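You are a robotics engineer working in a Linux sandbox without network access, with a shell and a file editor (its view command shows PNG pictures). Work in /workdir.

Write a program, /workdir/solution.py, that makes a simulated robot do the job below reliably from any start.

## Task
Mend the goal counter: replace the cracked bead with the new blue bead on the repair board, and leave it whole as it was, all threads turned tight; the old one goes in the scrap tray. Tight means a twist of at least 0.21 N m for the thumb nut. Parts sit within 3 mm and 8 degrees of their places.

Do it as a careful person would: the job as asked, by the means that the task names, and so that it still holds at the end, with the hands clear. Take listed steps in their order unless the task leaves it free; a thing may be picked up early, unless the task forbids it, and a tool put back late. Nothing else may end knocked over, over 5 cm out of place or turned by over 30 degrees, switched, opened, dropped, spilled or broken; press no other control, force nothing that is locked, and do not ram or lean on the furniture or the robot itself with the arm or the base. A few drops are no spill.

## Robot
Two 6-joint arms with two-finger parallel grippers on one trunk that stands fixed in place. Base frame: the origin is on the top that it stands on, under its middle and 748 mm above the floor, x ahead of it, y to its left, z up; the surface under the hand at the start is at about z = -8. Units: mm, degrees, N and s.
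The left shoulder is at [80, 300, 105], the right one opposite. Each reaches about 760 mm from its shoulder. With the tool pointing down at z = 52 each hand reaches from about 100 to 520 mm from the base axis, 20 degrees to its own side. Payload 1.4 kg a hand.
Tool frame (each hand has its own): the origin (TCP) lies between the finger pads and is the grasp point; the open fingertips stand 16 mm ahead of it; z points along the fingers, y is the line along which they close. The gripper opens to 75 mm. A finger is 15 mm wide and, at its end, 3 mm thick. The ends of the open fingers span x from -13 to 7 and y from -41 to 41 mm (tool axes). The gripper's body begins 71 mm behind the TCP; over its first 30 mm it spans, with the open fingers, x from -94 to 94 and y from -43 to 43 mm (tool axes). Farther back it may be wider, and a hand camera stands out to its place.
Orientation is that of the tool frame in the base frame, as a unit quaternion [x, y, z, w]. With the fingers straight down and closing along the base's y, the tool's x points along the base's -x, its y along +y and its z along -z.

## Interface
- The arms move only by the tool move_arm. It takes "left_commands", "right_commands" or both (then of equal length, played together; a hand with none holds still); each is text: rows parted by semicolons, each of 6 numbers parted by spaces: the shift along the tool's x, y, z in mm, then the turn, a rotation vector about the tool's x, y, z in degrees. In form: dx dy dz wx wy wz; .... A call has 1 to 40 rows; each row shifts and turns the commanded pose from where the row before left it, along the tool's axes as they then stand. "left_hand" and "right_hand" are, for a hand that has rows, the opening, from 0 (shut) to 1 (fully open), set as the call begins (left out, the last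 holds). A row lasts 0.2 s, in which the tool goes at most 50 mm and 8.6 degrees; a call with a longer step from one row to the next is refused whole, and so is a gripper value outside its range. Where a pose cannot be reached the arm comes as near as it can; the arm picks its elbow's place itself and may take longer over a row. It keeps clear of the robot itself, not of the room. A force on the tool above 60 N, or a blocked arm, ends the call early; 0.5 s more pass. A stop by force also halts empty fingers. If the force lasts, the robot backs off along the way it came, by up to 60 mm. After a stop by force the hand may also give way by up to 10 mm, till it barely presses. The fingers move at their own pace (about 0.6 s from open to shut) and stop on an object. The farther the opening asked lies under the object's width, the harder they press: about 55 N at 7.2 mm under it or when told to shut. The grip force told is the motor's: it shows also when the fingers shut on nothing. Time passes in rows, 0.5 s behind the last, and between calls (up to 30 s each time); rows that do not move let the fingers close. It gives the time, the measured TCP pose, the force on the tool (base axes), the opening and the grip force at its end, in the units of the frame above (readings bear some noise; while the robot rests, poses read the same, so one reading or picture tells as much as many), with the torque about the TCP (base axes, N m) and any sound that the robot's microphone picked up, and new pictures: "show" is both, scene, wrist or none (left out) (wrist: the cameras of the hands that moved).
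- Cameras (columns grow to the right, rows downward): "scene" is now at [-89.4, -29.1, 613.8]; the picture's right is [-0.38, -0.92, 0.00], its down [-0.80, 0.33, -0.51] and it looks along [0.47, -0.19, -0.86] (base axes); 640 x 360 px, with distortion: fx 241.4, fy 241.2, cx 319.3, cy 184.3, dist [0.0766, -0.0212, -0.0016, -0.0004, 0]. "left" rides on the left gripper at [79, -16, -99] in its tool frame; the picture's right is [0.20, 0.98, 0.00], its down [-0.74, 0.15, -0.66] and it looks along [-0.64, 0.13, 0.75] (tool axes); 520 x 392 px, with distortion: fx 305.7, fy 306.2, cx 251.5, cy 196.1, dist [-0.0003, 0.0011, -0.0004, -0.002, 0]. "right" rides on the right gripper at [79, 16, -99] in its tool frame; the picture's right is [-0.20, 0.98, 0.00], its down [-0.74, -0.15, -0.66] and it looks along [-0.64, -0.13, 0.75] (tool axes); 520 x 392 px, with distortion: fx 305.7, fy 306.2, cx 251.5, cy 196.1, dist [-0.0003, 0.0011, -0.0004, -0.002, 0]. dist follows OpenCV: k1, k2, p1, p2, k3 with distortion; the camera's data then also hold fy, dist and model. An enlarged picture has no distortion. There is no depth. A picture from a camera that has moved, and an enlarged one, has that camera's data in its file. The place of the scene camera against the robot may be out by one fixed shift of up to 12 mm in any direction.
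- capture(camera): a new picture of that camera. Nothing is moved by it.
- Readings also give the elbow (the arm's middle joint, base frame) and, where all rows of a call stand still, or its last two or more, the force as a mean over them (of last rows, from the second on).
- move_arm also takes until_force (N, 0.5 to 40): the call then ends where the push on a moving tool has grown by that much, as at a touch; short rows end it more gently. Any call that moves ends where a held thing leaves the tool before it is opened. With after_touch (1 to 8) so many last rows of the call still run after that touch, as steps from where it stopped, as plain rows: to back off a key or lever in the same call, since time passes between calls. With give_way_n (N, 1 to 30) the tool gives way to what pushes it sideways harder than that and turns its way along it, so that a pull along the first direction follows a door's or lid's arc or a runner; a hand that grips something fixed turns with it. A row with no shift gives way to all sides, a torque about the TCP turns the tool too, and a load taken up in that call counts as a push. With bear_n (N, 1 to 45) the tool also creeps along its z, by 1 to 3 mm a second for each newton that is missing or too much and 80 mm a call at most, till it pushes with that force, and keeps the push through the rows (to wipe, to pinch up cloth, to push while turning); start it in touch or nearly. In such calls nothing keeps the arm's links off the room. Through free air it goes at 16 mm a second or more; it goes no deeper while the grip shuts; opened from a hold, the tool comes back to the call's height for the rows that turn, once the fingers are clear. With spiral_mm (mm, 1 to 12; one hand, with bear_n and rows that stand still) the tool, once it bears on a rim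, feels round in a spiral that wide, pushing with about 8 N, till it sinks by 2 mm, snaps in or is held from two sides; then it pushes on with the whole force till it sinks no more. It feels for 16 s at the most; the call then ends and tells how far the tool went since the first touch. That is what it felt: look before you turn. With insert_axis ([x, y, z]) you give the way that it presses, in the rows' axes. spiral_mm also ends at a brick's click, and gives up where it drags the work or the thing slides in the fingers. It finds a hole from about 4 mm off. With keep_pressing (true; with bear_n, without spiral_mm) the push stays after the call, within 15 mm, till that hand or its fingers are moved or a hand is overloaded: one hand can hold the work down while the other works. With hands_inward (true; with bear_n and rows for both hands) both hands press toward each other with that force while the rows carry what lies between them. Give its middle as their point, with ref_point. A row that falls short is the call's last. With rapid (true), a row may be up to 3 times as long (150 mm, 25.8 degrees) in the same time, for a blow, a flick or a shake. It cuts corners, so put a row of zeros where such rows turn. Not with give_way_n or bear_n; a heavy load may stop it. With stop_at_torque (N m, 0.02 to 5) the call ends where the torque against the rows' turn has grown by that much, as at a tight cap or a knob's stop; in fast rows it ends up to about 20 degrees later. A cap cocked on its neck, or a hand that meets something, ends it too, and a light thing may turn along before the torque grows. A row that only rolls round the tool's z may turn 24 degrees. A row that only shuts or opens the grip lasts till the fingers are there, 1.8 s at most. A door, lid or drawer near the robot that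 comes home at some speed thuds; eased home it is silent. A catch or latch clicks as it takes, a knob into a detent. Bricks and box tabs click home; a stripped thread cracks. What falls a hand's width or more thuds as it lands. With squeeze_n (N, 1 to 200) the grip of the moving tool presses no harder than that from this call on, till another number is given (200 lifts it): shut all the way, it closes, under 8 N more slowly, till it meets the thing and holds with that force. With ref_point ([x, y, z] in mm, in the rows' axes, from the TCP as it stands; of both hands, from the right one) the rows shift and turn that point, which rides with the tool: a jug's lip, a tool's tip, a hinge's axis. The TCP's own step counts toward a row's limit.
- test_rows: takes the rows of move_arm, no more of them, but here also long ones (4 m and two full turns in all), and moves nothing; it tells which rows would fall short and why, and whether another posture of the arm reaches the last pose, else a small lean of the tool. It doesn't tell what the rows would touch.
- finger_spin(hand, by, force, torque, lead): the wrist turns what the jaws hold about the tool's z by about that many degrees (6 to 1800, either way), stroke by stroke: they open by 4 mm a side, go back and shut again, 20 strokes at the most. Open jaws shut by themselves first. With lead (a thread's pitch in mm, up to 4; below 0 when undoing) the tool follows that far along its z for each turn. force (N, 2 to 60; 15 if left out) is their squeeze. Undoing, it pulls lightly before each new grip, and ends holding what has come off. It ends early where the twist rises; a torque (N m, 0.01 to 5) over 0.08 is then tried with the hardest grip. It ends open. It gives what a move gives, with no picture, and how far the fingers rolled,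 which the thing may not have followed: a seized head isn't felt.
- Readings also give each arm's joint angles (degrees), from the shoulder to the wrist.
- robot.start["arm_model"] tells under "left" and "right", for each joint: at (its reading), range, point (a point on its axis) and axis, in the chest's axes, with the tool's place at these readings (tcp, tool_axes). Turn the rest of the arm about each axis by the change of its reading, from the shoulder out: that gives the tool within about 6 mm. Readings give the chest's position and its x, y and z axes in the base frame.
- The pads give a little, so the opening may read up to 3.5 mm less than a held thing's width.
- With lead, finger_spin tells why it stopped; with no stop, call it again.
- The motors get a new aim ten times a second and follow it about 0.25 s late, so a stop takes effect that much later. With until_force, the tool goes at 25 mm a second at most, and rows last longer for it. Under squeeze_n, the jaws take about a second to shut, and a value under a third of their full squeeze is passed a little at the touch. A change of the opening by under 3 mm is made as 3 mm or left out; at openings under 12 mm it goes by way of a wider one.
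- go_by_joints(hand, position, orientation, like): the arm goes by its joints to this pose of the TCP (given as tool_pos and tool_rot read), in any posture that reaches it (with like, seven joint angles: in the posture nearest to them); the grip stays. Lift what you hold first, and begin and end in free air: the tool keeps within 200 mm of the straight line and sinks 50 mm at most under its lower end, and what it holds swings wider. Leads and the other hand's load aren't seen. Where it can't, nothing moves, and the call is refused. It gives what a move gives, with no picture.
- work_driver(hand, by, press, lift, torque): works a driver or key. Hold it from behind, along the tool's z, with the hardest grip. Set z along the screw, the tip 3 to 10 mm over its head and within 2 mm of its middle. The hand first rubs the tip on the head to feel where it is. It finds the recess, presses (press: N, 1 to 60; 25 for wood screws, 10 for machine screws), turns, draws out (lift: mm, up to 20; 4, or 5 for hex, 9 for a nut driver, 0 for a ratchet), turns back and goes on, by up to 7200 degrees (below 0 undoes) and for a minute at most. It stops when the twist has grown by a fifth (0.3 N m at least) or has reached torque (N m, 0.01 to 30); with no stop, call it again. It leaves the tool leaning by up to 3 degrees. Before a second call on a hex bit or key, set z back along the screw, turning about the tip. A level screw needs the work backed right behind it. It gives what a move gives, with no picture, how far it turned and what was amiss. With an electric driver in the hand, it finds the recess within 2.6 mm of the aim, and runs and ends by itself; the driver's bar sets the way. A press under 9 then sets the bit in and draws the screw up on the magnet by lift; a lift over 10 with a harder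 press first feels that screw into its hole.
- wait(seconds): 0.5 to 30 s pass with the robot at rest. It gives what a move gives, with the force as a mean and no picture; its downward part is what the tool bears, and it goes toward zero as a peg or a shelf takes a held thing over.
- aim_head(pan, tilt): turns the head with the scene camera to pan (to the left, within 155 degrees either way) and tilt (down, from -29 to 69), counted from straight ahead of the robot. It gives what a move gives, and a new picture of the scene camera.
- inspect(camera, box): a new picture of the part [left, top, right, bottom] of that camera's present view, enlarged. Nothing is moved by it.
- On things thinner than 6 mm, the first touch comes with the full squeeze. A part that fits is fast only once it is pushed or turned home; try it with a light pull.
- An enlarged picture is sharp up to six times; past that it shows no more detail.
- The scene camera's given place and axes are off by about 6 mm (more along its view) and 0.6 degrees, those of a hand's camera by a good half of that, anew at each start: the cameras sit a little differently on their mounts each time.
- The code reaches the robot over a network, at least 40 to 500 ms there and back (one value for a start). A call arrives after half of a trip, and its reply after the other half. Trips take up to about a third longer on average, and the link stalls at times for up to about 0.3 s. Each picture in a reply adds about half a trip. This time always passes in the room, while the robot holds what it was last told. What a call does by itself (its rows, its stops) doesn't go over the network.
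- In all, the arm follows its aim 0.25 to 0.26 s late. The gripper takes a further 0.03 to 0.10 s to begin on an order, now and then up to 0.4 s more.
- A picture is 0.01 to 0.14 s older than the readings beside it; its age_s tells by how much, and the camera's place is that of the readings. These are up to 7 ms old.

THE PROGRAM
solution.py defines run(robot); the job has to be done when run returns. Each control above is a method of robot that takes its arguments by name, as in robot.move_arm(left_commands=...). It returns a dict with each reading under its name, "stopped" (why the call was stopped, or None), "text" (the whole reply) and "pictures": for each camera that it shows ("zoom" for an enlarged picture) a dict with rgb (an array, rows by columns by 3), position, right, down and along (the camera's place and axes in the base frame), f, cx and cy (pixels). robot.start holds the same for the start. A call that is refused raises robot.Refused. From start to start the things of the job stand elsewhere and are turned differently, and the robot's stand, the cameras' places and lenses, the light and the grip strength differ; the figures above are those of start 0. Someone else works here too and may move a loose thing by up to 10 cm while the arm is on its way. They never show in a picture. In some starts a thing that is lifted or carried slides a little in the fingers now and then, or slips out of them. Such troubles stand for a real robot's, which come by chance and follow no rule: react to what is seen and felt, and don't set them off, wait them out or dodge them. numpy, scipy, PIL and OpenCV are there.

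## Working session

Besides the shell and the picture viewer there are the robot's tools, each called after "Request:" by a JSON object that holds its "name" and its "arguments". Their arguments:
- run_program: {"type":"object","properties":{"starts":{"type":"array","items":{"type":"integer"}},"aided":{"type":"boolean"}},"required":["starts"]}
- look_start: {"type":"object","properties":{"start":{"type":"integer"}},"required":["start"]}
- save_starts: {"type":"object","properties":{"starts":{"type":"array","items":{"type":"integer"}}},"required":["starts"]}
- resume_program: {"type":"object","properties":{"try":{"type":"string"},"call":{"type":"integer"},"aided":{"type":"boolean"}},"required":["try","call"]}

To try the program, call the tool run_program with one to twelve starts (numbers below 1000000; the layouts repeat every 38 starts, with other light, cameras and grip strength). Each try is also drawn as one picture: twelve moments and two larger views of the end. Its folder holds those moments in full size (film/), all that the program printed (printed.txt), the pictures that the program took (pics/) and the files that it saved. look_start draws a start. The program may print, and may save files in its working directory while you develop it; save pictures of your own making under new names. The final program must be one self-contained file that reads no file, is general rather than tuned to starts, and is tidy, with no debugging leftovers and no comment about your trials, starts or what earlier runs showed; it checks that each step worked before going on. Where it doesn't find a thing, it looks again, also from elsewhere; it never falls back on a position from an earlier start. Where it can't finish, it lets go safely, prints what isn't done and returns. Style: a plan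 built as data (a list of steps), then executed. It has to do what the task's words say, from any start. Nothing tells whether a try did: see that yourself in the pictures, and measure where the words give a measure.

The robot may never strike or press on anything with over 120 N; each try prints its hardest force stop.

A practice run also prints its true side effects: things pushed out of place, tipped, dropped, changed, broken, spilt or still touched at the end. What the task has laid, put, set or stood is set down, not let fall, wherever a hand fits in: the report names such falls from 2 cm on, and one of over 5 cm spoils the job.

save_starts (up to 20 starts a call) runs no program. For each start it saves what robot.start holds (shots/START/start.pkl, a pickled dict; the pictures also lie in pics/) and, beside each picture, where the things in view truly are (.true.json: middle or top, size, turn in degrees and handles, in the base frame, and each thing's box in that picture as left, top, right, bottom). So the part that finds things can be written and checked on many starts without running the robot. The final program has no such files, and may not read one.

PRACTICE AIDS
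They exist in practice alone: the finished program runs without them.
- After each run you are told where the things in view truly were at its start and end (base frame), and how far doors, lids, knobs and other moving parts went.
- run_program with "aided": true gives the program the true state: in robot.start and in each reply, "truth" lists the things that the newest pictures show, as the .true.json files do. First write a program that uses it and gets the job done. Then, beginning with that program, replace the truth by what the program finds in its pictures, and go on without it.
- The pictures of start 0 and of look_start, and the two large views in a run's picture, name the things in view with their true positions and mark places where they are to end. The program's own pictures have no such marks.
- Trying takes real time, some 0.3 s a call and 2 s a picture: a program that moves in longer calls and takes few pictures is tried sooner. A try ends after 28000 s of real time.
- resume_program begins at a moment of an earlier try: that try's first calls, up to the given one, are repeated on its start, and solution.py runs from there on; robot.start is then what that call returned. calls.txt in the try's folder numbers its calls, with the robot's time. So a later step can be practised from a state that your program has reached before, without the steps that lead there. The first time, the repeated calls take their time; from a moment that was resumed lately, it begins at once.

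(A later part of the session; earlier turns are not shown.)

Request:
{"name": "run_program", "arguments": {"starts": [0,6,7,10,15,16,17,18,19,20,21,31], "aided": true}}

```text
start 0: the program ran to its end; ended at 546 s after 200 calls; force stops 0; side effects: none; picture: runs/020_start0/film.png
truly, at the start (base frame, mm): blue bead middle [323.0, -203.0, 37.0], turned -43.0 degrees; blue bead middle [323.0, -203.0, 50.0], turned -43.0 degrees; blue bead middle [157.0, -182.0, 7.0], turned 107.0 degrees; blue bead middle [323.0, -203.0, 77.0], turned -43.0 degrees; white bead middle [323.0, -203.0, 90.0], turned -43.0 degrees; rubber bumper middle [323.0, -203.0, 101.0], turned -43.0 degrees; end bracket middle [329.0, -196.0, 131.0], turned -43.0 degrees; thumb nut middle [323.0, -203.0, 144.0], turned -43.0 degrees; cracked bead middle [323.0, -203.0, 63.0], turned -43.0 degrees; scrap top [409.0, -321.0, 5.0], turned -43.0 degrees; scrap tray middle [409.0, -321.0, 12.0], turned -43.0 degrees; counter frame middle [328.0, -197.0, 76.0], turned -43.0 degrees; repair board middle [323.0, -203.0, 6.0], turned -43.0 degrees; goal counter leaflet middle [500.0, -11.0, 125.0], turned -44.0 degrees; linen napkin middle [720.0, -541.0, 9.0], its own corners [[724.0, -515.0, -7.0], [807.0, -569.0, -5.0], [817.0, -550.0, 13.0], [631.0, -441.0, -7.0]], 28% lying open
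truly, at the end (base frame, mm): rubber bumper middle [324.0, -203.0, 26.0], turned -42.0 degrees; blue bead middle [324.0, -203.0, 37.0], turned -42.0 degrees; blue bead middle [324.0, -203.0, 50.0], turned -42.0 degrees; blue bead middle [157.0, -182.0, 7.0], turned 107.0 degrees; blue bead middle [306.0, -40.0, 7.0], turned -45.0 degrees; white bead middle [350.0, -79.0, 7.0], turned -54.0 degrees; rubber bumper middle [259.0, -92.0, 5.0], turned -46.0 degrees; end bracket middle [253.0, -266.0, 7.0], turned -107.0 degrees; thumb nut middle [317.0, -297.0, 7.0], turned -12.0 degrees; cracked bead middle [416.0, -324.0, 11.0], turned -93.0 degrees; scrap top [412.0, -321.0, 5.0], turned -43.0 degrees; counter frame middle [329.0, -197.0, 76.0], turned -42.0 degrees; scrap tray middle [412.0, -321.0, 12.0], turned -43.0 degrees; repair board middle [323.0, -203.0, 6.0], turned -43.0 degrees; goal counter leaflet middle [500.0, -11.0, 125.0], turned -44.0 degrees
Trying to put on the new bead: the arm stopped: out of reach.
Trying to put on the new bead: the arm stopped: out of reach.
Trying to put on the new bead: the arm stopped: out of reach.
Trying to put on the new bead: the arm stopped: out of reach.
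Trying to put on the new bead: the arm stopped: out of reach.
Trying to put on the new bead: the arm stopped: out of reach.
Trying to put on the new bead: the arm stopped: out of reach.
Trying to put on the new bead: the arm stopped: out of reach.
Not done: put on the new bead; put on the blue bead; put on the white bead; put on the bumper; put on the end bracket; run the thumb nut down; tighten the thumb nut; look the counter over; take the hand away.
cpu 18 calls 200

start 6: the program ran to its end; ended at 473 s after 192 calls; force stops 0; side effects: none; picture: runs/020_start6/film.png
truly, at the start (base frame, mm): blue bead middle [279.0, 278.0, 40.0], turned -90.0 degrees; blue bead middle [279.0, 278.0, 52.0], turned -90.0 degrees; blue bead middle [279.0, 278.0, 79.0], turned -91.0 degrees; white bead middle [279.0, 278.0, 92.0], turned -91.0 degrees; rubber bumper middle [279.0, 278.0, 102.0], turned -91.0 degrees; end bracket middle [287.0, 277.0, 132.0], turned -92.0 degrees; thumb nut middle [279.0, 278.0, 144.0], turned -92.0 degrees; cracked bead middle [279.0, 278.0, 66.0], turned -91.0 degrees; scrap top [246.0, 140.0, 8.0], turned -92.0 degrees; guest tray leaflet middle [528.0, -280.0, 129.0], turned -92.0 degrees; counter frame middle [286.0, 278.0, 78.0], turned -92.0 degrees; goal counter leaflet middle [546.0, 256.0, 129.0], turned -93.0 degrees; linen napkin middle [282.0, -243.0, 13.0], its own corners [[304.0, -229.0, -3.0], [317.0, -327.0, -1.0], [338.0, -322.0, 17.0], [299.0, -110.0, -3.0]], 28% lying open; repair board middle [279.0, 278.0, 10.0], turned -92.0 degrees; scrap tray middle [246.0, 140.0, 15.0], turned -92.0 degrees
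truly, at the end (base frame, mm): rubber bumper middle [279.0, 277.0, 29.0], turned -90.0 degrees; blue bead middle [279.0, 277.0, 40.0], turned -90.0 degrees; blue bead middle [279.0, 277.0, 53.0], turned -90.0 degrees; blue bead middle [182.0, 329.0, 11.0], turned 99.0 degrees; blue bead middle [368.0, 96.0, 11.0], turned -122.0 degrees; white bead middle [388.0, 395.0, 11.0], turned -74.0 degrees; rubber bumper middle [313.0, 399.0, 9.0], turned -68.0 degrees; end bracket middle [383.0, 320.0, 11.0], turned -135.0 degrees; thumb nut middle [352.0, 158.0, 10.0], turned -26.0 degrees; cracked bead middle [253.0, 139.0, 15.0], turned -119.0 degrees; scrap top [247.0, 139.0, 8.0], turned -92.0 degrees; counter frame middle [287.0, 277.0, 78.0], turned -92.0 degrees; linen napkin middle [282.0, -243.0, 13.0], its own corners [[304.0, -229.0, -3.0], [317.0, -327.0, -1.0], [338.0, -322.0, 17.0], [299.0, -110.0, -3.0]], 28% lying open; guest tray leaflet middle [528.0, -280.0, 129.0], turned -92.0 degrees; repair board middle [279.0, 278.0, 10.0], turned -92.0 degrees; goal counter leaflet middle [546.0, 256.0, 129.0], turned -93.0 degrees
Trying to put on the new bead: the new bead is not where it was.
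Trying to put on the new bead: the arm stopped: out of reach.
Trying to put on the new bead: the arm stopped: out of reach.
Trying to put on the new bead: the arm stopped: out of reach.
Trying to put on the new bead: the arm stopped: out of reach.
Trying to put on the new bead: the arm stopped: out of reach.
Trying to put on the new bead: the arm stopped: out of reach.
Trying to put on the new bead: the arm stopped: out of reach.
Not done: put on the new bead; put on the blue bead; put on the white bead; put on the bumper; put on the end bracket; run the thumb nut down; tighten the thumb nut; look the counter over; take the hand away.
cpu 17 calls 192

start 7: the program ran to its end; ended at 576 s after 210 calls; force stops 0; side effects: none; picture: runs/020_start7/film.png
truly, at the start (base frame, mm): blue bead middle [323.0, 118.0, 46.0], turned -87.0 degrees; blue bead middle [323.0, 118.0, 61.0], turned -87.0 degrees; blue bead middle [216.0, 304.0, 13.0], turned -132.0 degrees; blue bead middle [323.0, 118.0, 91.0], turned -87.0 degrees; white bead middle [323.0, 118.0, 106.0], turned -87.0 degrees; rubber bumper middle [323.0, 118.0, 119.0], turned -87.0 degrees; end bracket middle [333.0, 119.0, 153.0], turned -87.0 degrees; thumb nut middle [323.0, 118.0, 168.0], turned -87.0 degrees; cracked bead middle [323.0, 118.0, 76.0], turned -87.0 degrees; scrap top [219.0, 90.0, 9.0], turned 180.0 degrees; linen napkin middle [372.0, -401.0, 12.0], its own corners [[393.0, -386.0, -4.0], [415.0, -482.0, -2.0], [436.0, -475.0, 16.0], [378.0, -268.0, -4.0]], 28% lying open; counter frame middle [332.0, 119.0, 91.0], turned -87.0 degrees; repair board middle [323.0, 118.0, 11.0], turned -87.0 degrees; goal counter leaflet middle [592.0, 133.0, 128.0],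 turned -87.0 degrees; guest tray leaflet middle [621.0, -416.0, 128.0], turned -87.0 degrees; scrap tray middle [219.0, 90.0, 16.0], turned 180.0 degrees
truly, at the end (base frame, mm): rubber bumper middle [323.0, 118.0, 34.0], turned -87.0 degrees; blue bead middle [323.0, 118.0, 46.0], turned -87.0 degrees; blue bead middle [323.0, 118.0, 61.0], turned -87.0 degrees; blue bead middle [216.0, 304.0, 13.0], turned -132.0 degrees; blue bead middle [437.0, 253.0, 13.0], turned -96.0 degrees; white bead middle [428.0, 188.0, 13.0], turned -105.0 degrees; rubber bumper middle [210.0, -15.0, 10.0], turned -153.0 degrees; end bracket middle [318.0, -1.0, 13.0], turned -138.0 degrees; thumb nut middle [358.0, 260.0, 12.0], turned 27.0 degrees; cracked bead middle [226.0, 87.0, 17.0], turned -140.0 degrees; scrap top [223.0, 86.0, 9.0], turned 177.0 degrees; counter frame middle [332.0, 118.0, 91.0], turned -87.0 degrees; linen napkin middle [372.0, -401.0, 12.0], its own corners [[393.0, -386.0, -4.0], [415.0, -482.0, -2.0], [436.0, -475.0, 16.0], [378.0, -268.0, -4.0]], 28% lying open; repair board middle [323.0, 118.0, 11.0], turned -87.0 degrees; scrap tray middle [223.0, 86.0, 16.0], turned 177.0 degrees; goal counter leaflet middle [592.0, 133.0, 128.0], turned -87.0 degrees
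Trying to put on the new bead: the arm stopped: out of reach.
Trying to put on the new bead: the arm stopped: out of reach.
Trying to put on the new bead: the arm stopped: out of reach.
Trying to put on the new bead: the arm stopped: out of reach.
Trying to put on the new bead: the arm stopped: out of reach.
Trying to put on the new bead: the arm stopped: out of reach.
Trying to put on the new bead: the arm stopped: out of reach.
Trying to put on the new bead: the arm stopped: out of reach.
Not done: put on the new bead; put on the blue bead; put on the white bead; put on the bumper; put on the end bracket; run the thumb nut down; tighten the thumb nut; look the counter over; take the hand away.
cpu 16 calls 210

start 10: the program ran to its end; ended at 1163 s after 385 calls; force stops 0; side effects: none; picture: runs/020_start10/film.png
truly, at the start (base frame, mm): blue bead middle [278.0, 350.0, 44.0], turned -83.0 degrees; blue bead middle [278.0, 350.0, 58.0], turned -83.0 degrees; blue bead middle [278.0, 350.0, 84.0], turned -83.0 degrees; white bead middle [278.0, 350.0, 98.0], turned -83.0 degrees; rubber bumper middle [278.0, 350.0, 109.0], turned -83.0 degrees; end bracket middle [287.0, 351.0, 139.0], turned -83.0 degrees; thumb nut middle [278.0, 350.0, 152.0], turned -83.0 degrees; cracked bead middle [278.0, 350.0, 71.0], turned -83.0 degrees; scrap top [267.0, 205.0, 12.0], turned -83.0 degrees; counter frame middle [286.0, 351.0, 84.0], turned -83.0 degrees; goal counter leaflet middle [543.0, 374.0, 132.0], turned -81.0 degrees; linen napkin middle [361.0, -165.0, 16.0], its own corners [[381.0, -148.0, 0.0], [409.0, -243.0, 3.0], [429.0, -235.0, 21.0], [358.0, -31.0, 0.0]], 28% lying open; repair board middle [278.0, 350.0, 14.0],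 turned -83.0 degrees; scrap tray middle [267.0, 205.0, 19.0], turned -83.0 degrees; guest tray leaflet middle [611.0, -164.0, 132.0], turned -83.0 degrees
truly, at the end (base frame, mm): rubber bumper middle [279.0, 350.0, 34.0], turned -84.0 degrees; blue bead middle [279.0, 350.0, 44.0], turned -84.0 degrees; blue bead middle [279.0, 350.0, 58.0], turned -84.0 degrees; blue bead middle [278.0, 350.0, 71.0], turned -4.0 degrees; blue bead middle [278.0, 350.0, 84.0], turned -84.0 degrees; white bead middle [278.0, 350.0, 98.0], turned -89.0 degrees; rubber bumper middle [278.0, 350.0, 109.0], turned -82.0 degrees; end bracket middle [288.0, 351.0, 139.0], turned -83.0 degrees; thumb nut middle [278.0, 350.0, 152.0], turned -12.0 degrees; cracked bead middle [272.0, 202.0, 19.0], turned -72.0 degrees; scrap top [267.0, 205.0, 12.0], turned -83.0 degrees; counter frame middle [286.0, 351.0, 84.0], turned -83.0 degrees; repair board middle [278.0, 351.0, 14.0], turned -83.0 degrees; scrap tray middle [267.0, 205.0, 19.0], turned -83.0 degrees; linen napkin middle [361.0, -165.0, 16.0], its own corners [[381.0, -148.0, 0.0], [409.0, -243.0, 3.0], [429.0, -235.0, 21.0], [358.0, -31.0, 0.0]], 28% lying open; goal counter leaflet middle [543.0, 374.0, 132.0], turned -81.0 degrees
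The counter is mended.
cpu 20 calls 385

start 15: the program ran to its end; ended at 1054 s after 390 calls; force stops 0; side effects: none; picture: runs/020_start15/film.png
truly, at the start (base frame, mm): rubber bumper middle [348.0, 351.0, 35.0], turned -91.0 degrees; blue bead middle [348.0, 351.0, 47.0], turned -91.0 degrees; blue bead middle [348.0, 351.0, 62.0], turned -91.0 degrees; blue bead middle [348.0, 351.0, 92.0], turned -91.0 degrees; white bead middle [348.0, 351.0, 107.0], turned -91.0 degrees; rubber bumper middle [348.0, 351.0, 120.0], turned -91.0 degrees; end bracket middle [358.0, 351.0, 154.0], turned -91.0 degrees; thumb nut middle [348.0, 351.0, 168.0], turned -91.0 degrees; cracked bead middle [348.0, 351.0, 77.0], turned -91.0 degrees; scrap top [345.0, 242.0, 11.0], turned 175.0 degrees; counter frame middle [357.0, 351.0, 92.0], turned -91.0 degrees; scrap tray middle [345.0, 242.0, 17.0], turned 175.0 degrees; repair board middle [348.0, 351.0, 13.0], turned -91.0 degrees; linen napkin middle [359.0, -171.0, 14.0], its own corners [[381.0, -157.0, -2.0], [396.0, -255.0, 0.0], [416.0, -249.0, 18.0], [374.0, -38.0, -2.0]], 28% lying open; goal counter leaflet middle [621.0, 329.0, 130.0], turned -91.0 degrees; guest tray leaflet middle [606.0, -204.0, 130.0], turned -91.0 degrees
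truly, at the end (base frame, mm): rubber bumper middle [348.0, 351.0, 35.0], turned -92.0 degrees; blue bead middle [348.0, 351.0, 47.0], turned -92.0 degrees; blue bead middle [348.0, 351.0, 62.0], turned -92.0 degrees; blue bead middle [348.0, 351.0, 77.0], turned -83.0 degrees; blue bead middle [348.0, 351.0, 92.0], turned -91.0 degrees; white bead middle [348.0, 351.0, 107.0], turned -91.0 degrees; rubber bumper middle [348.0, 351.0, 120.0], turned -84.0 degrees; end bracket middle [358.0, 350.0, 154.0], turned -92.0 degrees; thumb nut middle [348.0, 351.0, 168.0], turned 17.0 degrees; cracked bead middle [352.0, 246.0, 18.0], turned -99.0 degrees; scrap top [347.0, 242.0, 11.0], turned 175.0 degrees; counter frame middle [357.0, 351.0, 92.0], turned -92.0 degrees; scrap tray middle [347.0, 242.0, 17.0], turned 175.0 degrees; repair board middle [348.0, 351.0, 13.0], turned -91.0 degrees; linen napkin middle [359.0, -171.0, 14.0], its own corners [[381.0, -157.0, -2.0], [396.0, -255.0, 0.0], [416.0, -249.0, 18.0], [374.0, -38.0, -2.0]], 28% lying open; guest tray leaflet middle [606.0, -204.0, 130.0], turned -91.0 degrees
Trying to put on the new bead: it slipped out of the fingers.
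The counter is mended.
cpu 21 calls 390

start 16: the program ran to its end; ended at 413 s after 127 calls; force stops 0; side effects: sc bumper1 is still touched; picture: runs/020_start16/film.png
truly, at the start (base frame, mm): blue bead middle [320.0, -206.0, 43.0], turned -43.0 degrees; blue bead middle [320.0, -206.0, 58.0], turned -43.0 degrees; blue bead middle [159.0, -227.0, 11.0], turned 174.0 degrees; blue bead middle [321.0, -206.0, 87.0], turned -42.0 degrees; white bead middle [321.0, -206.0, 102.0], turned -42.0 degrees; rubber bumper middle [320.0, -206.0, 114.0], turned -40.0 degrees; end bracket middle [327.0, -199.0, 147.0], turned -46.0 degrees; thumb nut middle [320.0, -206.0, 161.0], turned -46.0 degrees; cracked bead middle [320.0, -206.0, 73.0], turned -43.0 degrees; scrap top [406.0, -339.0, 8.0], turned -46.0 degrees; scrap tray middle [406.0, -339.0, 15.0], turned -46.0 degrees; counter frame middle [326.0, -200.0, 86.0], turned -46.0 degrees; repair board middle [320.0, -206.0, 10.0], turned -46.0 degrees; goal counter leaflet middle [515.0, -18.0, 127.0], turned -46.0 degrees; linen napkin middle [697.0, -566.0, 11.0], its own corners [[703.0, -541.0, -5.0], [783.0, -600.0, -2.0], [794.0, -581.0, 16.0], [614.0, -462.0, -5.0]], 28% lying open
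truly, at the end (base frame, mm): rubber bumper middle [321.0, -207.0, 32.0], turned -43.0 degrees; blue bead middle [321.0, -207.0, 43.0], turned -43.0 degrees; blue bead middle [320.0, -207.0, 58.0], turned -43.0 degrees; blue bead middle [160.0, -227.0, 11.0], turned 174.0 degrees; blue bead middle [321.0, -207.0, 87.0], turned -43.0 degrees; white bead middle [321.0, -207.0, 102.0], turned -42.0 degrees; rubber bumper middle [332.0, -296.0, 274.0], turned -76.0 degrees; end bracket middle [490.0, -261.0, 11.0], turned -85.0 degrees; thumb nut middle [246.0, -75.0, 11.0], turned 55.0 degrees; cracked bead middle [320.0, -207.0, 73.0], turned -43.0 degrees; scrap top [406.0, -340.0, 8.0], turned -46.0 degrees; counter frame middle [326.0, -201.0, 86.0], turned -46.0 degrees; scrap tray middle [406.0, -340.0, 15.0], turned -46.0 degrees; repair board middle [320.0, -206.0, 10.0], turned -46.0 degrees; goal counter leaflet middle [515.0, -18.0, 127.0], turned -46.0 degrees
Trying to undo the thumb nut: it slipped out of the fingers.
Trying to take off the bumper: something is in the way of the bumper.
Trying to take off the bumper: there is no place to set the bumper down.
Trying to take off the bumper: there is no place to set the bumper down.
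Trying to take off the bumper: there is no place to set the bumper down.
Trying to take off the bumper: there is no place to set the bumper down.
Trying to take off the bumper: there is no place to set the bumper down.
Trying to take off the bumper: there is no place to set the bumper down.
Trying to take off the bumper: there is no place to set the bumper down.
While letting go: there is no place to set the bumper down
Not done: take off the bumper; take off the white bead; take off the blue bead; put the cracked bead in the scrap tray; put on the new bead; put on the blue bead; put on the white bead; put on the bumper; put on the end bracket; run the thumb nut down; tighten the thumb nut; look the counter over; take the hand away.
cpu 26 calls 127

start 17: the program ran to its end; ended at 948 s after 345 calls; force stops 0; side effects: none; picture: runs/020_start17/film.png
truly, at the start (base frame, mm): rubber bumper middle [352.0, 345.0, 30.0], turned -96.0 degrees; blue bead middle [352.0, 345.0, 41.0], turned -96.0 degrees; blue bead middle [352.0, 345.0, 54.0], turned -96.0 degrees; blue bead middle [339.0, 435.0, 12.0], turned 171.0 degrees; blue bead middle [352.0, 345.0, 81.0], turned -96.0 degrees; white bead middle [352.0, 345.0, 94.0], turned -96.0 degrees; rubber bumper middle [352.0, 345.0, 105.0], turned -96.0 degrees; end bracket middle [361.0, 344.0, 135.0], turned -96.0 degrees; thumb nut middle [352.0, 345.0, 148.0], turned -96.0 degrees; cracked bead middle [352.0, 345.0, 68.0], turned -96.0 degrees; counter frame middle [360.0, 344.0, 80.0], turned -96.0 degrees; repair board middle [352.0, 345.0, 11.0], turned -96.0 degrees; linen napkin middle [321.0, -176.0, 13.0], its own corners [[344.0, -164.0, -3.0], [351.0, -262.0, 0.0], [372.0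, -259.0, 18.0], [347.0, -45.0, -3.0]], 28% lying open; guest tray leaflet middle [565.0, -229.0, 129.0], turned -96.0 degrees; goal counter leaflet middle [624.0, 297.0, 129.0], turned -95.0 degrees; scrap tray middle [217.0, 385.0, 16.0], turned -98.0 degrees
truly, at the end (base frame, mm): rubber bumper middle [349.0, 354.0, 30.0], turned -108.0 degrees; blue bead middle [349.0, 354.0, 41.0], turned -108.0 degrees; blue bead middle [349.0, 354.0, 54.0], turned -108.0 degrees; blue bead middle [349.0, 354.0, 68.0], turned 139.0 degrees; blue bead middle [349.0, 354.0, 81.0], turned -103.0 degrees; white bead middle [349.0, 354.0, 94.0], turned -107.0 degrees; rubber bumper middle [349.0, 354.0, 105.0], turned -107.0 degrees; end bracket middle [357.0, 351.0, 135.0], turned -107.0 degrees; thumb nut middle [349.0, 354.0, 148.0], turned 113.0 degrees; cracked bead middle [230.0, 424.0, 16.0], turned -26.0 degrees; scrap top [226.0, 421.0, 9.0], turned -111.0 degrees; counter frame middle [356.0, 351.0, 80.0], turned -108.0 degrees; repair board middle [349.0, 354.0, 11.0], turned -108.0 degrees; linen napkin middle [321.0, -176.0, 13.0], its own corners [[344.0, -164.0, -3.0], [351.0, -262.0, 0.0], [372.0, -259.0, 18.0], [347.0, -45.0, -3.0]], 28% lying open; scrap tray middle [226.0, 421.0, 16.0], turned -111.0 degrees; guest tray leaflet middle [565.0, -229.0, 129.0], turned -96.0 degrees
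The counter is mended.
cpu 21 calls 345

start 18: the program ran to its end; ended at 887 s after 402 calls; force stops 0; side effects: none; picture: runs/020_start18/film.png
truly, at the start (base frame, mm): blue bead middle [273.0, 3.0, 37.0], turned -97.0 degrees; blue bead middle [273.0, 3.0, 51.0], turned -97.0 degrees; blue bead middle [307.0, 83.0, 7.0], turned -27.0 degrees; blue bead middle [273.0, 3.0, 79.0], turned -97.0 degrees; white bead middle [273.0, 3.0, 92.0], turned -97.0 degrees; rubber bumper middle [273.0, 3.0, 104.0], turned -97.0 degrees; end bracket middle [282.0, 2.0, 135.0], turned -97.0 degrees; thumb nut middle [273.0, 3.0, 148.0], turned -97.0 degrees; cracked bead middle [273.0, 3.0, 65.0], turned -97.0 degrees; scrap top [147.0, 30.0, 4.0], turned 58.0 degrees; guest tray leaflet middle [478.0, -574.0, 124.0], turned -97.0 degrees; linen napkin middle [235.0, -517.0, 8.0], its own corners [[258.0, -506.0, -8.0], [263.0, -604.0, -6.0], [285.0, -601.0, 12.0], [263.0, -387.0, -8.0]], 28% lying open; goal counter leaflet middle [548.0, -13.0, 124.0], turned -96.0 degrees; counter frame middle [281.0, 2.0, 78.0], turned -97.0 degrees; repair board middle [273.0, 3.0, 6.0], turned -97.0 degrees; blue shorts middle [270.0, 602.0, 17.0], its own corners (two of the hem, then the upper outer ends) [[198.0, 639.0, -7.0], [374.0, 627.0, -7.0], [259.0, 599.0, 12.0], [253.0, 630.0, 19.0]], the middle of its top edge [204.0, 650.0, 16.0], 21% lying open
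truly, at the end (base frame, mm): rubber bumper middle [273.0, 3.0, 26.0], turned -97.0 degrees; blue bead middle [273.0, 3.0, 37.0], turned -97.0 degrees; blue bead middle [273.0, 3.0, 51.0], turned -97.0 degrees; blue bead middle [307.0, 82.0, 7.0], turned -27.0 degrees; blue bead middle [256.0, 140.0, 7.0], turned -127.0 degrees; white bead middle [325.0, 135.0, 7.0], turned -120.0 degrees; rubber bumper middle [245.0, 85.0, 5.0], turned -136.0 degrees; end bracket middle [388.0, 37.0, 7.0], turned -127.0 degrees; thumb nut middle [206.0, -81.0, 6.0], turned -56.0 degrees; cracked bead middle [409.0, 173.0, 7.0], turned -109.0 degrees; scrap top [147.0, 30.0, 4.0], turned 58.0 degrees; linen napkin middle [235.0, -517.0, 8.0], its own corners [[258.0, -506.0, -8.0], [263.0, -604.0, -6.0], [285.0, -601.0, 12.0], [263.0, -387.0, -8.0]], 28% lying open; guest tray leaflet middle [478.0, -574.0, 124.0], turned -97.0 degrees; counter frame middle [281.0, 2.0, 78.0], turned -97.0 degrees; blue shorts middle [270.0, 602.0, 17.0], its own corners (two of the hem, then the upper outer ends) [[198.0, 639.0, -7.0], [374.0, 627.0, -7.0], [259.0, 599.0, 12.0], [253.0, 630.0, 19.0]], the middle of its top edge [204.0, 650.0, 16.0], 21% lying open; goal counter leaflet middle [548.0, -13.0, 124.0], turned -96.0 degrees
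Trying to put the cracked bead in the scrap tray: the scrap tray is not where it seemed.
Trying to put the cracked bead in the scrap tray: the scrap tray is not where it seemed.
Trying to put the cracked bead in the scrap tray: the scrap tray is not where it seemed.
Trying to put the cracked bead in the scrap tray: the scrap tray is not where it seemed.
Trying to put the cracked bead in the scrap tray: the scrap tray is not where it seemed.
Trying to put the cracked bead in the scrap tray: the scrap tray is not where it seemed.
Trying to put the cracked bead in the scrap tray: the scrap tray is not where it seemed.
Trying to put the cracked bead in the scrap tray: the scrap tray is not where it seemed.
Not done: put the cracked bead in the scrap tray; put on the new bead; put on the blue bead; put on the white bead; put on the bumper; put on the end bracket; run the thumb nut down; tighten the thumb nut; look the counter over; take the hand away.
cpu 66 calls 402

start 19: the program ran to its end; ended at 964 s after 368 calls; force stops 0; side effects: none; picture: runs/020_start19/film.png
truly, at the start (base frame, mm): blue bead middle [315.0, 352.0, 41.0], turned -89.0 degrees; blue bead middle [315.0, 352.0, 54.0], turned -89.0 degrees; blue bead middle [315.0, 352.0, 81.0], turned -89.0 degrees; white bead middle [315.0, 352.0, 94.0], turned -89.0 degrees; rubber bumper middle [315.0, 352.0, 105.0], turned -89.0 degrees; end bracket middle [324.0, 352.0, 136.0], turned -89.0 degrees; thumb nut middle [315.0, 352.0, 148.0], turned -89.0 degrees; cracked bead middle [315.0, 352.0, 68.0], turned -89.0 degrees; scrap top [288.0, 209.0, 9.0], turned -89.0 degrees; counter frame middle [322.0, 352.0, 80.0], turned -89.0 degrees; repair board middle [315.0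, 352.0, 11.0], turned -89.0 degrees; scrap tray middle [288.0, 209.0, 16.0], turned -89.0 degrees; linen napkin middle [344.0, -169.0, 13.0], its own corners [[365.0, -154.0, -3.0], [384.0, -252.0, 0.0], [404.0, -246.0, 18.0], [355.0, -36.0, -3.0]], 28% lying open; goal counter leaflet middle [582.0, 358.0, 129.0], turned -88.0 degrees; guest tray leaflet middle [592.0, -194.0, 129.0], turned -89.0 degrees
truly, at the end (base frame, mm): rubber bumper middle [315.0, 352.0, 30.0], turned -89.0 degrees; blue bead middle [315.0, 352.0, 41.0], turned -89.0 degrees; blue bead middle [315.0, 352.0, 54.0], turned -89.0 degrees; blue bead middle [315.0, 352.0, 68.0], turned -102.0 degrees; blue bead middle [315.0, 352.0, 81.0], turned -52.0 degrees; white bead middle [315.0, 352.0, 94.0], turned -29.0 degrees; rubber bumper middle [315.0, 352.0, 105.0], turned -83.0 degrees; end bracket middle [324.0, 352.0, 136.0], turned -90.0 degrees; thumb nut middle [315.0, 352.0, 148.0], turned -154.0 degrees; cracked bead middle [299.0, 214.0, 16.0], turned -81.0 degrees; scrap top [288.0, 209.0, 9.0], turned -89.0 degrees; counter frame middle [323.0, 352.0, 80.0], turned -90.0 degrees; repair board middle [315.0, 352.0, 11.0], turned -89.0 degrees; scrap tray middle [288.0, 209.0, 16.0], turned -89.0 degrees; linen napkin middle [344.0, -169.0, 13.0], its own corners [[365.0, -154.0, -3.0], [384.0, -252.0, 0.0], [404.0, -246.0, 18.0], [355.0, -36.0, -3.0]], 28% lying open; goal counter leaflet middle [582.0, 358.0, 129.0], turned -88.0 degrees
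Trying to put on the white bead: the white bead is not where it was.
The counter is mended.
cpu 25 calls 368

start 20: the program ran to its end; ended at 992 s after 375 calls; force stops 0; side effects: none; picture: runs/020_start20/film.png
truly, at the start (base frame, mm): blue bead middle [329.0, 347.0, 43.0], turned -93.0 degrees; blue bead middle [329.0, 347.0, 57.0], turned -93.0 degrees; blue bead middle [213.0, 526.0, 11.0], turned -50.0 degrees; blue bead middle [329.0, 347.0, 86.0], turned -93.0 degrees; white bead middle [329.0, 347.0, 101.0], turned -93.0 degrees; rubber bumper middle [329.0, 347.0, 113.0], turned -93.0 degrees; end bracket middle [339.0, 347.0, 146.0], turned -93.0 degrees; cracked bead middle [329.0, 347.0, 72.0], turned -93.0 degrees; counter frame middle [338.0, 347.0, 86.0], turned -93.0 degrees; repair board middle [329.0, 347.0, 9.0], turned -93.0 degrees; linen napkin middle [325.0, -174.0, 11.0], its own corners [[348.0, -161.0, -6.0], [360.0, -259.0, -3.0], [381.0, -255.0, 15.0], [345.0, -42.0, -6.0]], 28% lying open; guest tray leaflet middle [572.0, -215.0, 127.0], turned -93.0 degrees; goal counter leaflet middle [603.0, 339.0, 127.0], turned -93.0 degrees; scrap tray middle [231.0, 388.0, 14.0], turned -110.0 degrees
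truly, at the end (base frame, mm): rubber bumper middle [329.0, 348.0, 31.0], turned -94.0 degrees; blue bead middle [329.0, 348.0, 43.0], turned -94.0 degrees; blue bead middle [330.0, 348.0, 57.0], turned -94.0 degrees; blue bead middle [329.0, 348.0, 72.0], turned -101.0 degrees; blue bead middle [329.0, 348.0, 86.0], turned -91.0 degrees; white bead middle [330.0, 348.0, 101.0], turned -94.0 degrees; rubber bumper middle [329.0, 348.0, 113.0], turned -93.0 degrees; end bracket middle [339.0, 347.0, 146.0], turned -94.0 degrees; thumb nut middle [329.0, 348.0, 160.0], turned -144.0 degrees; cracked bead middle [238.0, 389.0, 14.0], turned -20.0 degrees; scrap top [231.0, 388.0, 7.0], turned -110.0 degrees; counter frame middle [338.0, 347.0, 86.0], turned -94.0 degrees; repair board middle [329.0, 348.0, 9.0], turned -93.0 degrees; linen napkin middle [325.0, -174.0, 11.0], its own corners [[348.0, -161.0, -6.0], [360.0, -259.0, -3.0], [381.0, -255.0, 15.0], [345.0, -42.0, -6.0]], 28% lying open; scrap tray middle [231.0, 388.0, 14.0], turned -110.0 degrees; guest tray leaflet middle [572.0, -215.0, 127.0], turned -93.0 degrees
Trying to undo the thumb nut: it slipped out of the fingers.
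The counter is mended.
cpu 29 calls 375

start 21: the program ran to its end; ended at 451 s after 138 calls; force stops 0; side effects: none; picture: runs/020_start21/film.png
truly, at the start (base frame, mm): blue bead middle [330.0, 288.0, 36.0], turned -91.0 degrees; blue bead middle [331.0, 288.0, 49.0], turned -91.0 degrees; blue bead middle [332.0, 288.0, 75.0], turned -91.0 degrees; white bead middle [333.0, 288.0, 88.0], turned -91.0 degrees; rubber bumper middle [334.0, 288.0, 98.0], turned -91.0 degrees; end bracket middle [344.0, 288.0, 128.0], turned -91.0 degrees; thumb nut middle [336.0, 288.0, 141.0], turned -91.0 degrees; cracked bead middle [332.0, 288.0, 62.0], turned -91.0 degrees; scrap top [236.0, 264.0, 2.0], turned -88.0 degrees; counter frame middle [340.0, 288.0, 74.0], turned -91.0 degrees; linen napkin middle [341.0, -234.0, 7.0], its own corners [[363.0, -220.0, -9.0], [378.0, -317.0, -7.0], [399.0, -312.0, 11.0], [356.0, -101.0, -9.0]], 28% lying open; repair board middle [329.0, 288.0, 4.0], turned -91.0 degrees; guest tray leaflet middle [588.0, -266.0, 123.0], turned -91.0 degrees; goal counter leaflet middle [600.0, 317.0, 123.0], turned -92.0 degrees; scrap tray middle [236.0, 264.0, 9.0], turned -88.0 degrees
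truly, at the end (base frame, mm): blue bead middle [321.0, 283.0, 34.0], turned -92.0 degrees; blue bead middle [321.0, 283.0, 47.0], turned -92.0 degrees; blue bead middle [201.0, 422.0, 5.0], turned 101.0 degrees; blue bead middle [321.0, 283.0, 73.0], turned -110.0 degrees; white bead middle [321.0, 283.0, 86.0], turned -105.0 degrees; rubber bumper middle [321.0, 283.0, 97.0], turned -106.0 degrees; end bracket middle [330.0, 283.0, 126.0], turned -89.0 degrees; thumb nut middle [321.0, 283.0, 145.0], turned -12.0 degrees; cracked bead middle [321.0, 283.0, 60.0], turned -99.0 degrees; scrap top [230.0, 256.0, 2.0], turned -86.0 degrees; counter frame middle [328.0, 283.0, 72.0], turned -88.0 degrees; repair board middle [321.0, 283.0, 4.0], turned -88.0 degrees; linen napkin middle [341.0, -234.0, 7.0], its own corners [[363.0, -220.0, -9.0], [378.0, -317.0, -7.0], [399.0, -312.0, 11.0], [356.0, -101.0, -9.0]], 28% lying open; scrap tray middle [230.0, 256.0, 9.0], turned -86.0 degrees; guest tray leaflet middle [588.0, -266.0, 123.0], turned -91.0 degrees; goal counter leaflet middle [600.0, 317.0, 123.0], turned -92.0 degrees
Trying to undo the thumb nut: it slipped out of the fingers.
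Trying to undo the thumb nut: it slipped out of the fingers.
Trying to undo the thumb nut: the counter is not as it should be.
Trying to undo the thumb nut: the counter is not as it should be.
Trying to undo the thumb nut: the hand's camera doesn't make out the counter.
Trying to undo the thumb nut: it slipped out of the fingers.
Trying to undo the thumb nut: it slipped out of the fingers.
Trying to undo the thumb nut: it slipped out of the fingers.
Not done: undo the thumb nut; take off the end bracket; take off the bumper; take off the white bead; take off the blue bead; put the cracked bead in the scrap tray; put on the new bead; put on the blue bead; put on the white bead; put on the bumper; put on the end bracket; run the thumb nut down; tighten the thumb nut; look the counter over; take the hand away.
cpu 30 calls 138

start 31: the program ran to its end; ended at 1162 s after 490 calls; force stops 0; side effects: none; picture: runs/020_start31/film.png
truly, at the start (base frame, mm): rubber bumper middle [365.0, 263.0, 35.0], turned -93.0 degrees; blue bead middle [365.0, 263.0, 47.0], turned -93.0 degrees; blue bead middle [365.0, 263.0, 62.0], turned -93.0 degrees; blue bead middle [368.0, 198.0, 15.0], turned -45.0 degrees; blue bead middle [365.0, 263.0, 91.0], turned -93.0 degrees; white bead middle [365.0, 263.0, 106.0], turned -93.0 degrees; rubber bumper middle [365.0, 263.0, 118.0], turned -94.0 degrees; end bracket middle [375.0, 262.0, 151.0], turned -93.0 degrees; thumb nut middle [365.0, 263.0, 166.0], turned -93.0 degrees; cracked bead middle [365.0, 263.0, 77.0], turned -93.0 degrees; scrap top [326.0, 107.0, 11.0], turned -93.0 degrees; linen napkin middle [360.0, -259.0, 14.0], its own corners [[382.0, -246.0, -2.0], [394.0, -344.0, 1.0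], [415.0, -340.0, 19.0], [379.0, -127.0, -2.0]], 28% lying open; counter frame middle [374.0, 262.0, 90.0], turned -93.0 degrees; repair board middle [365.0, 263.0, 13.0], turned -93.0 degrees; guest tray leaflet middle [606.0, -300.0, 130.0], turned -93.0 degrees; scrap tray middle [326.0, 107.0, 18.0], turned -93.0 degrees
truly, at the end (base frame, mm): rubber bumper middle [365.0, 263.0, 35.0], turned -93.0 degrees; blue bead middle [365.0, 263.0, 47.0], turned -93.0 degrees; blue bead middle [365.0, 263.0, 62.0], turned -93.0 degrees; blue bead middle [366.0, 263.0, 76.0], turned -119.0 degrees; blue bead middle [365.0, 263.0, 91.0], turned -94.0 degrees; white bead middle [365.0, 263.0, 106.0], turned -93.0 degrees; rubber bumper middle [365.0, 263.0, 118.0], turned -94.0 degrees; end bracket middle [375.0, 262.0, 151.0], turned -94.0 degrees; thumb nut middle [365.0, 263.0, 166.0], turned 72.0 degrees; cracked bead middle [332.0, 106.0, 19.0], turned -127.0 degrees; scrap top [326.0, 107.0, 11.0], turned -93.0 degrees; counter frame middle [374.0, 262.0, 90.0], turned -94.0 degrees; linen napkin middle [360.0, -259.0, 14.0], its own corners [[382.0, -246.0, -2.0], [394.0, -344.0, 1.0], [415.0, -340.0, 19.0], [379.0, -127.0, -2.0]], 28% lying open; repair board middle [365.0, 263.0, 13.0], turned -93.0 degrees; guest tray leaflet middle [606.0, -300.0, 130.0], turned -93.0 degrees; scrap tray middle [326.0, 107.0, 18.0], turned -93.0 degrees
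Trying to put on the new bead: the new bead has to be taken another way.
The counter is mended.
cpu 23 calls 490
```

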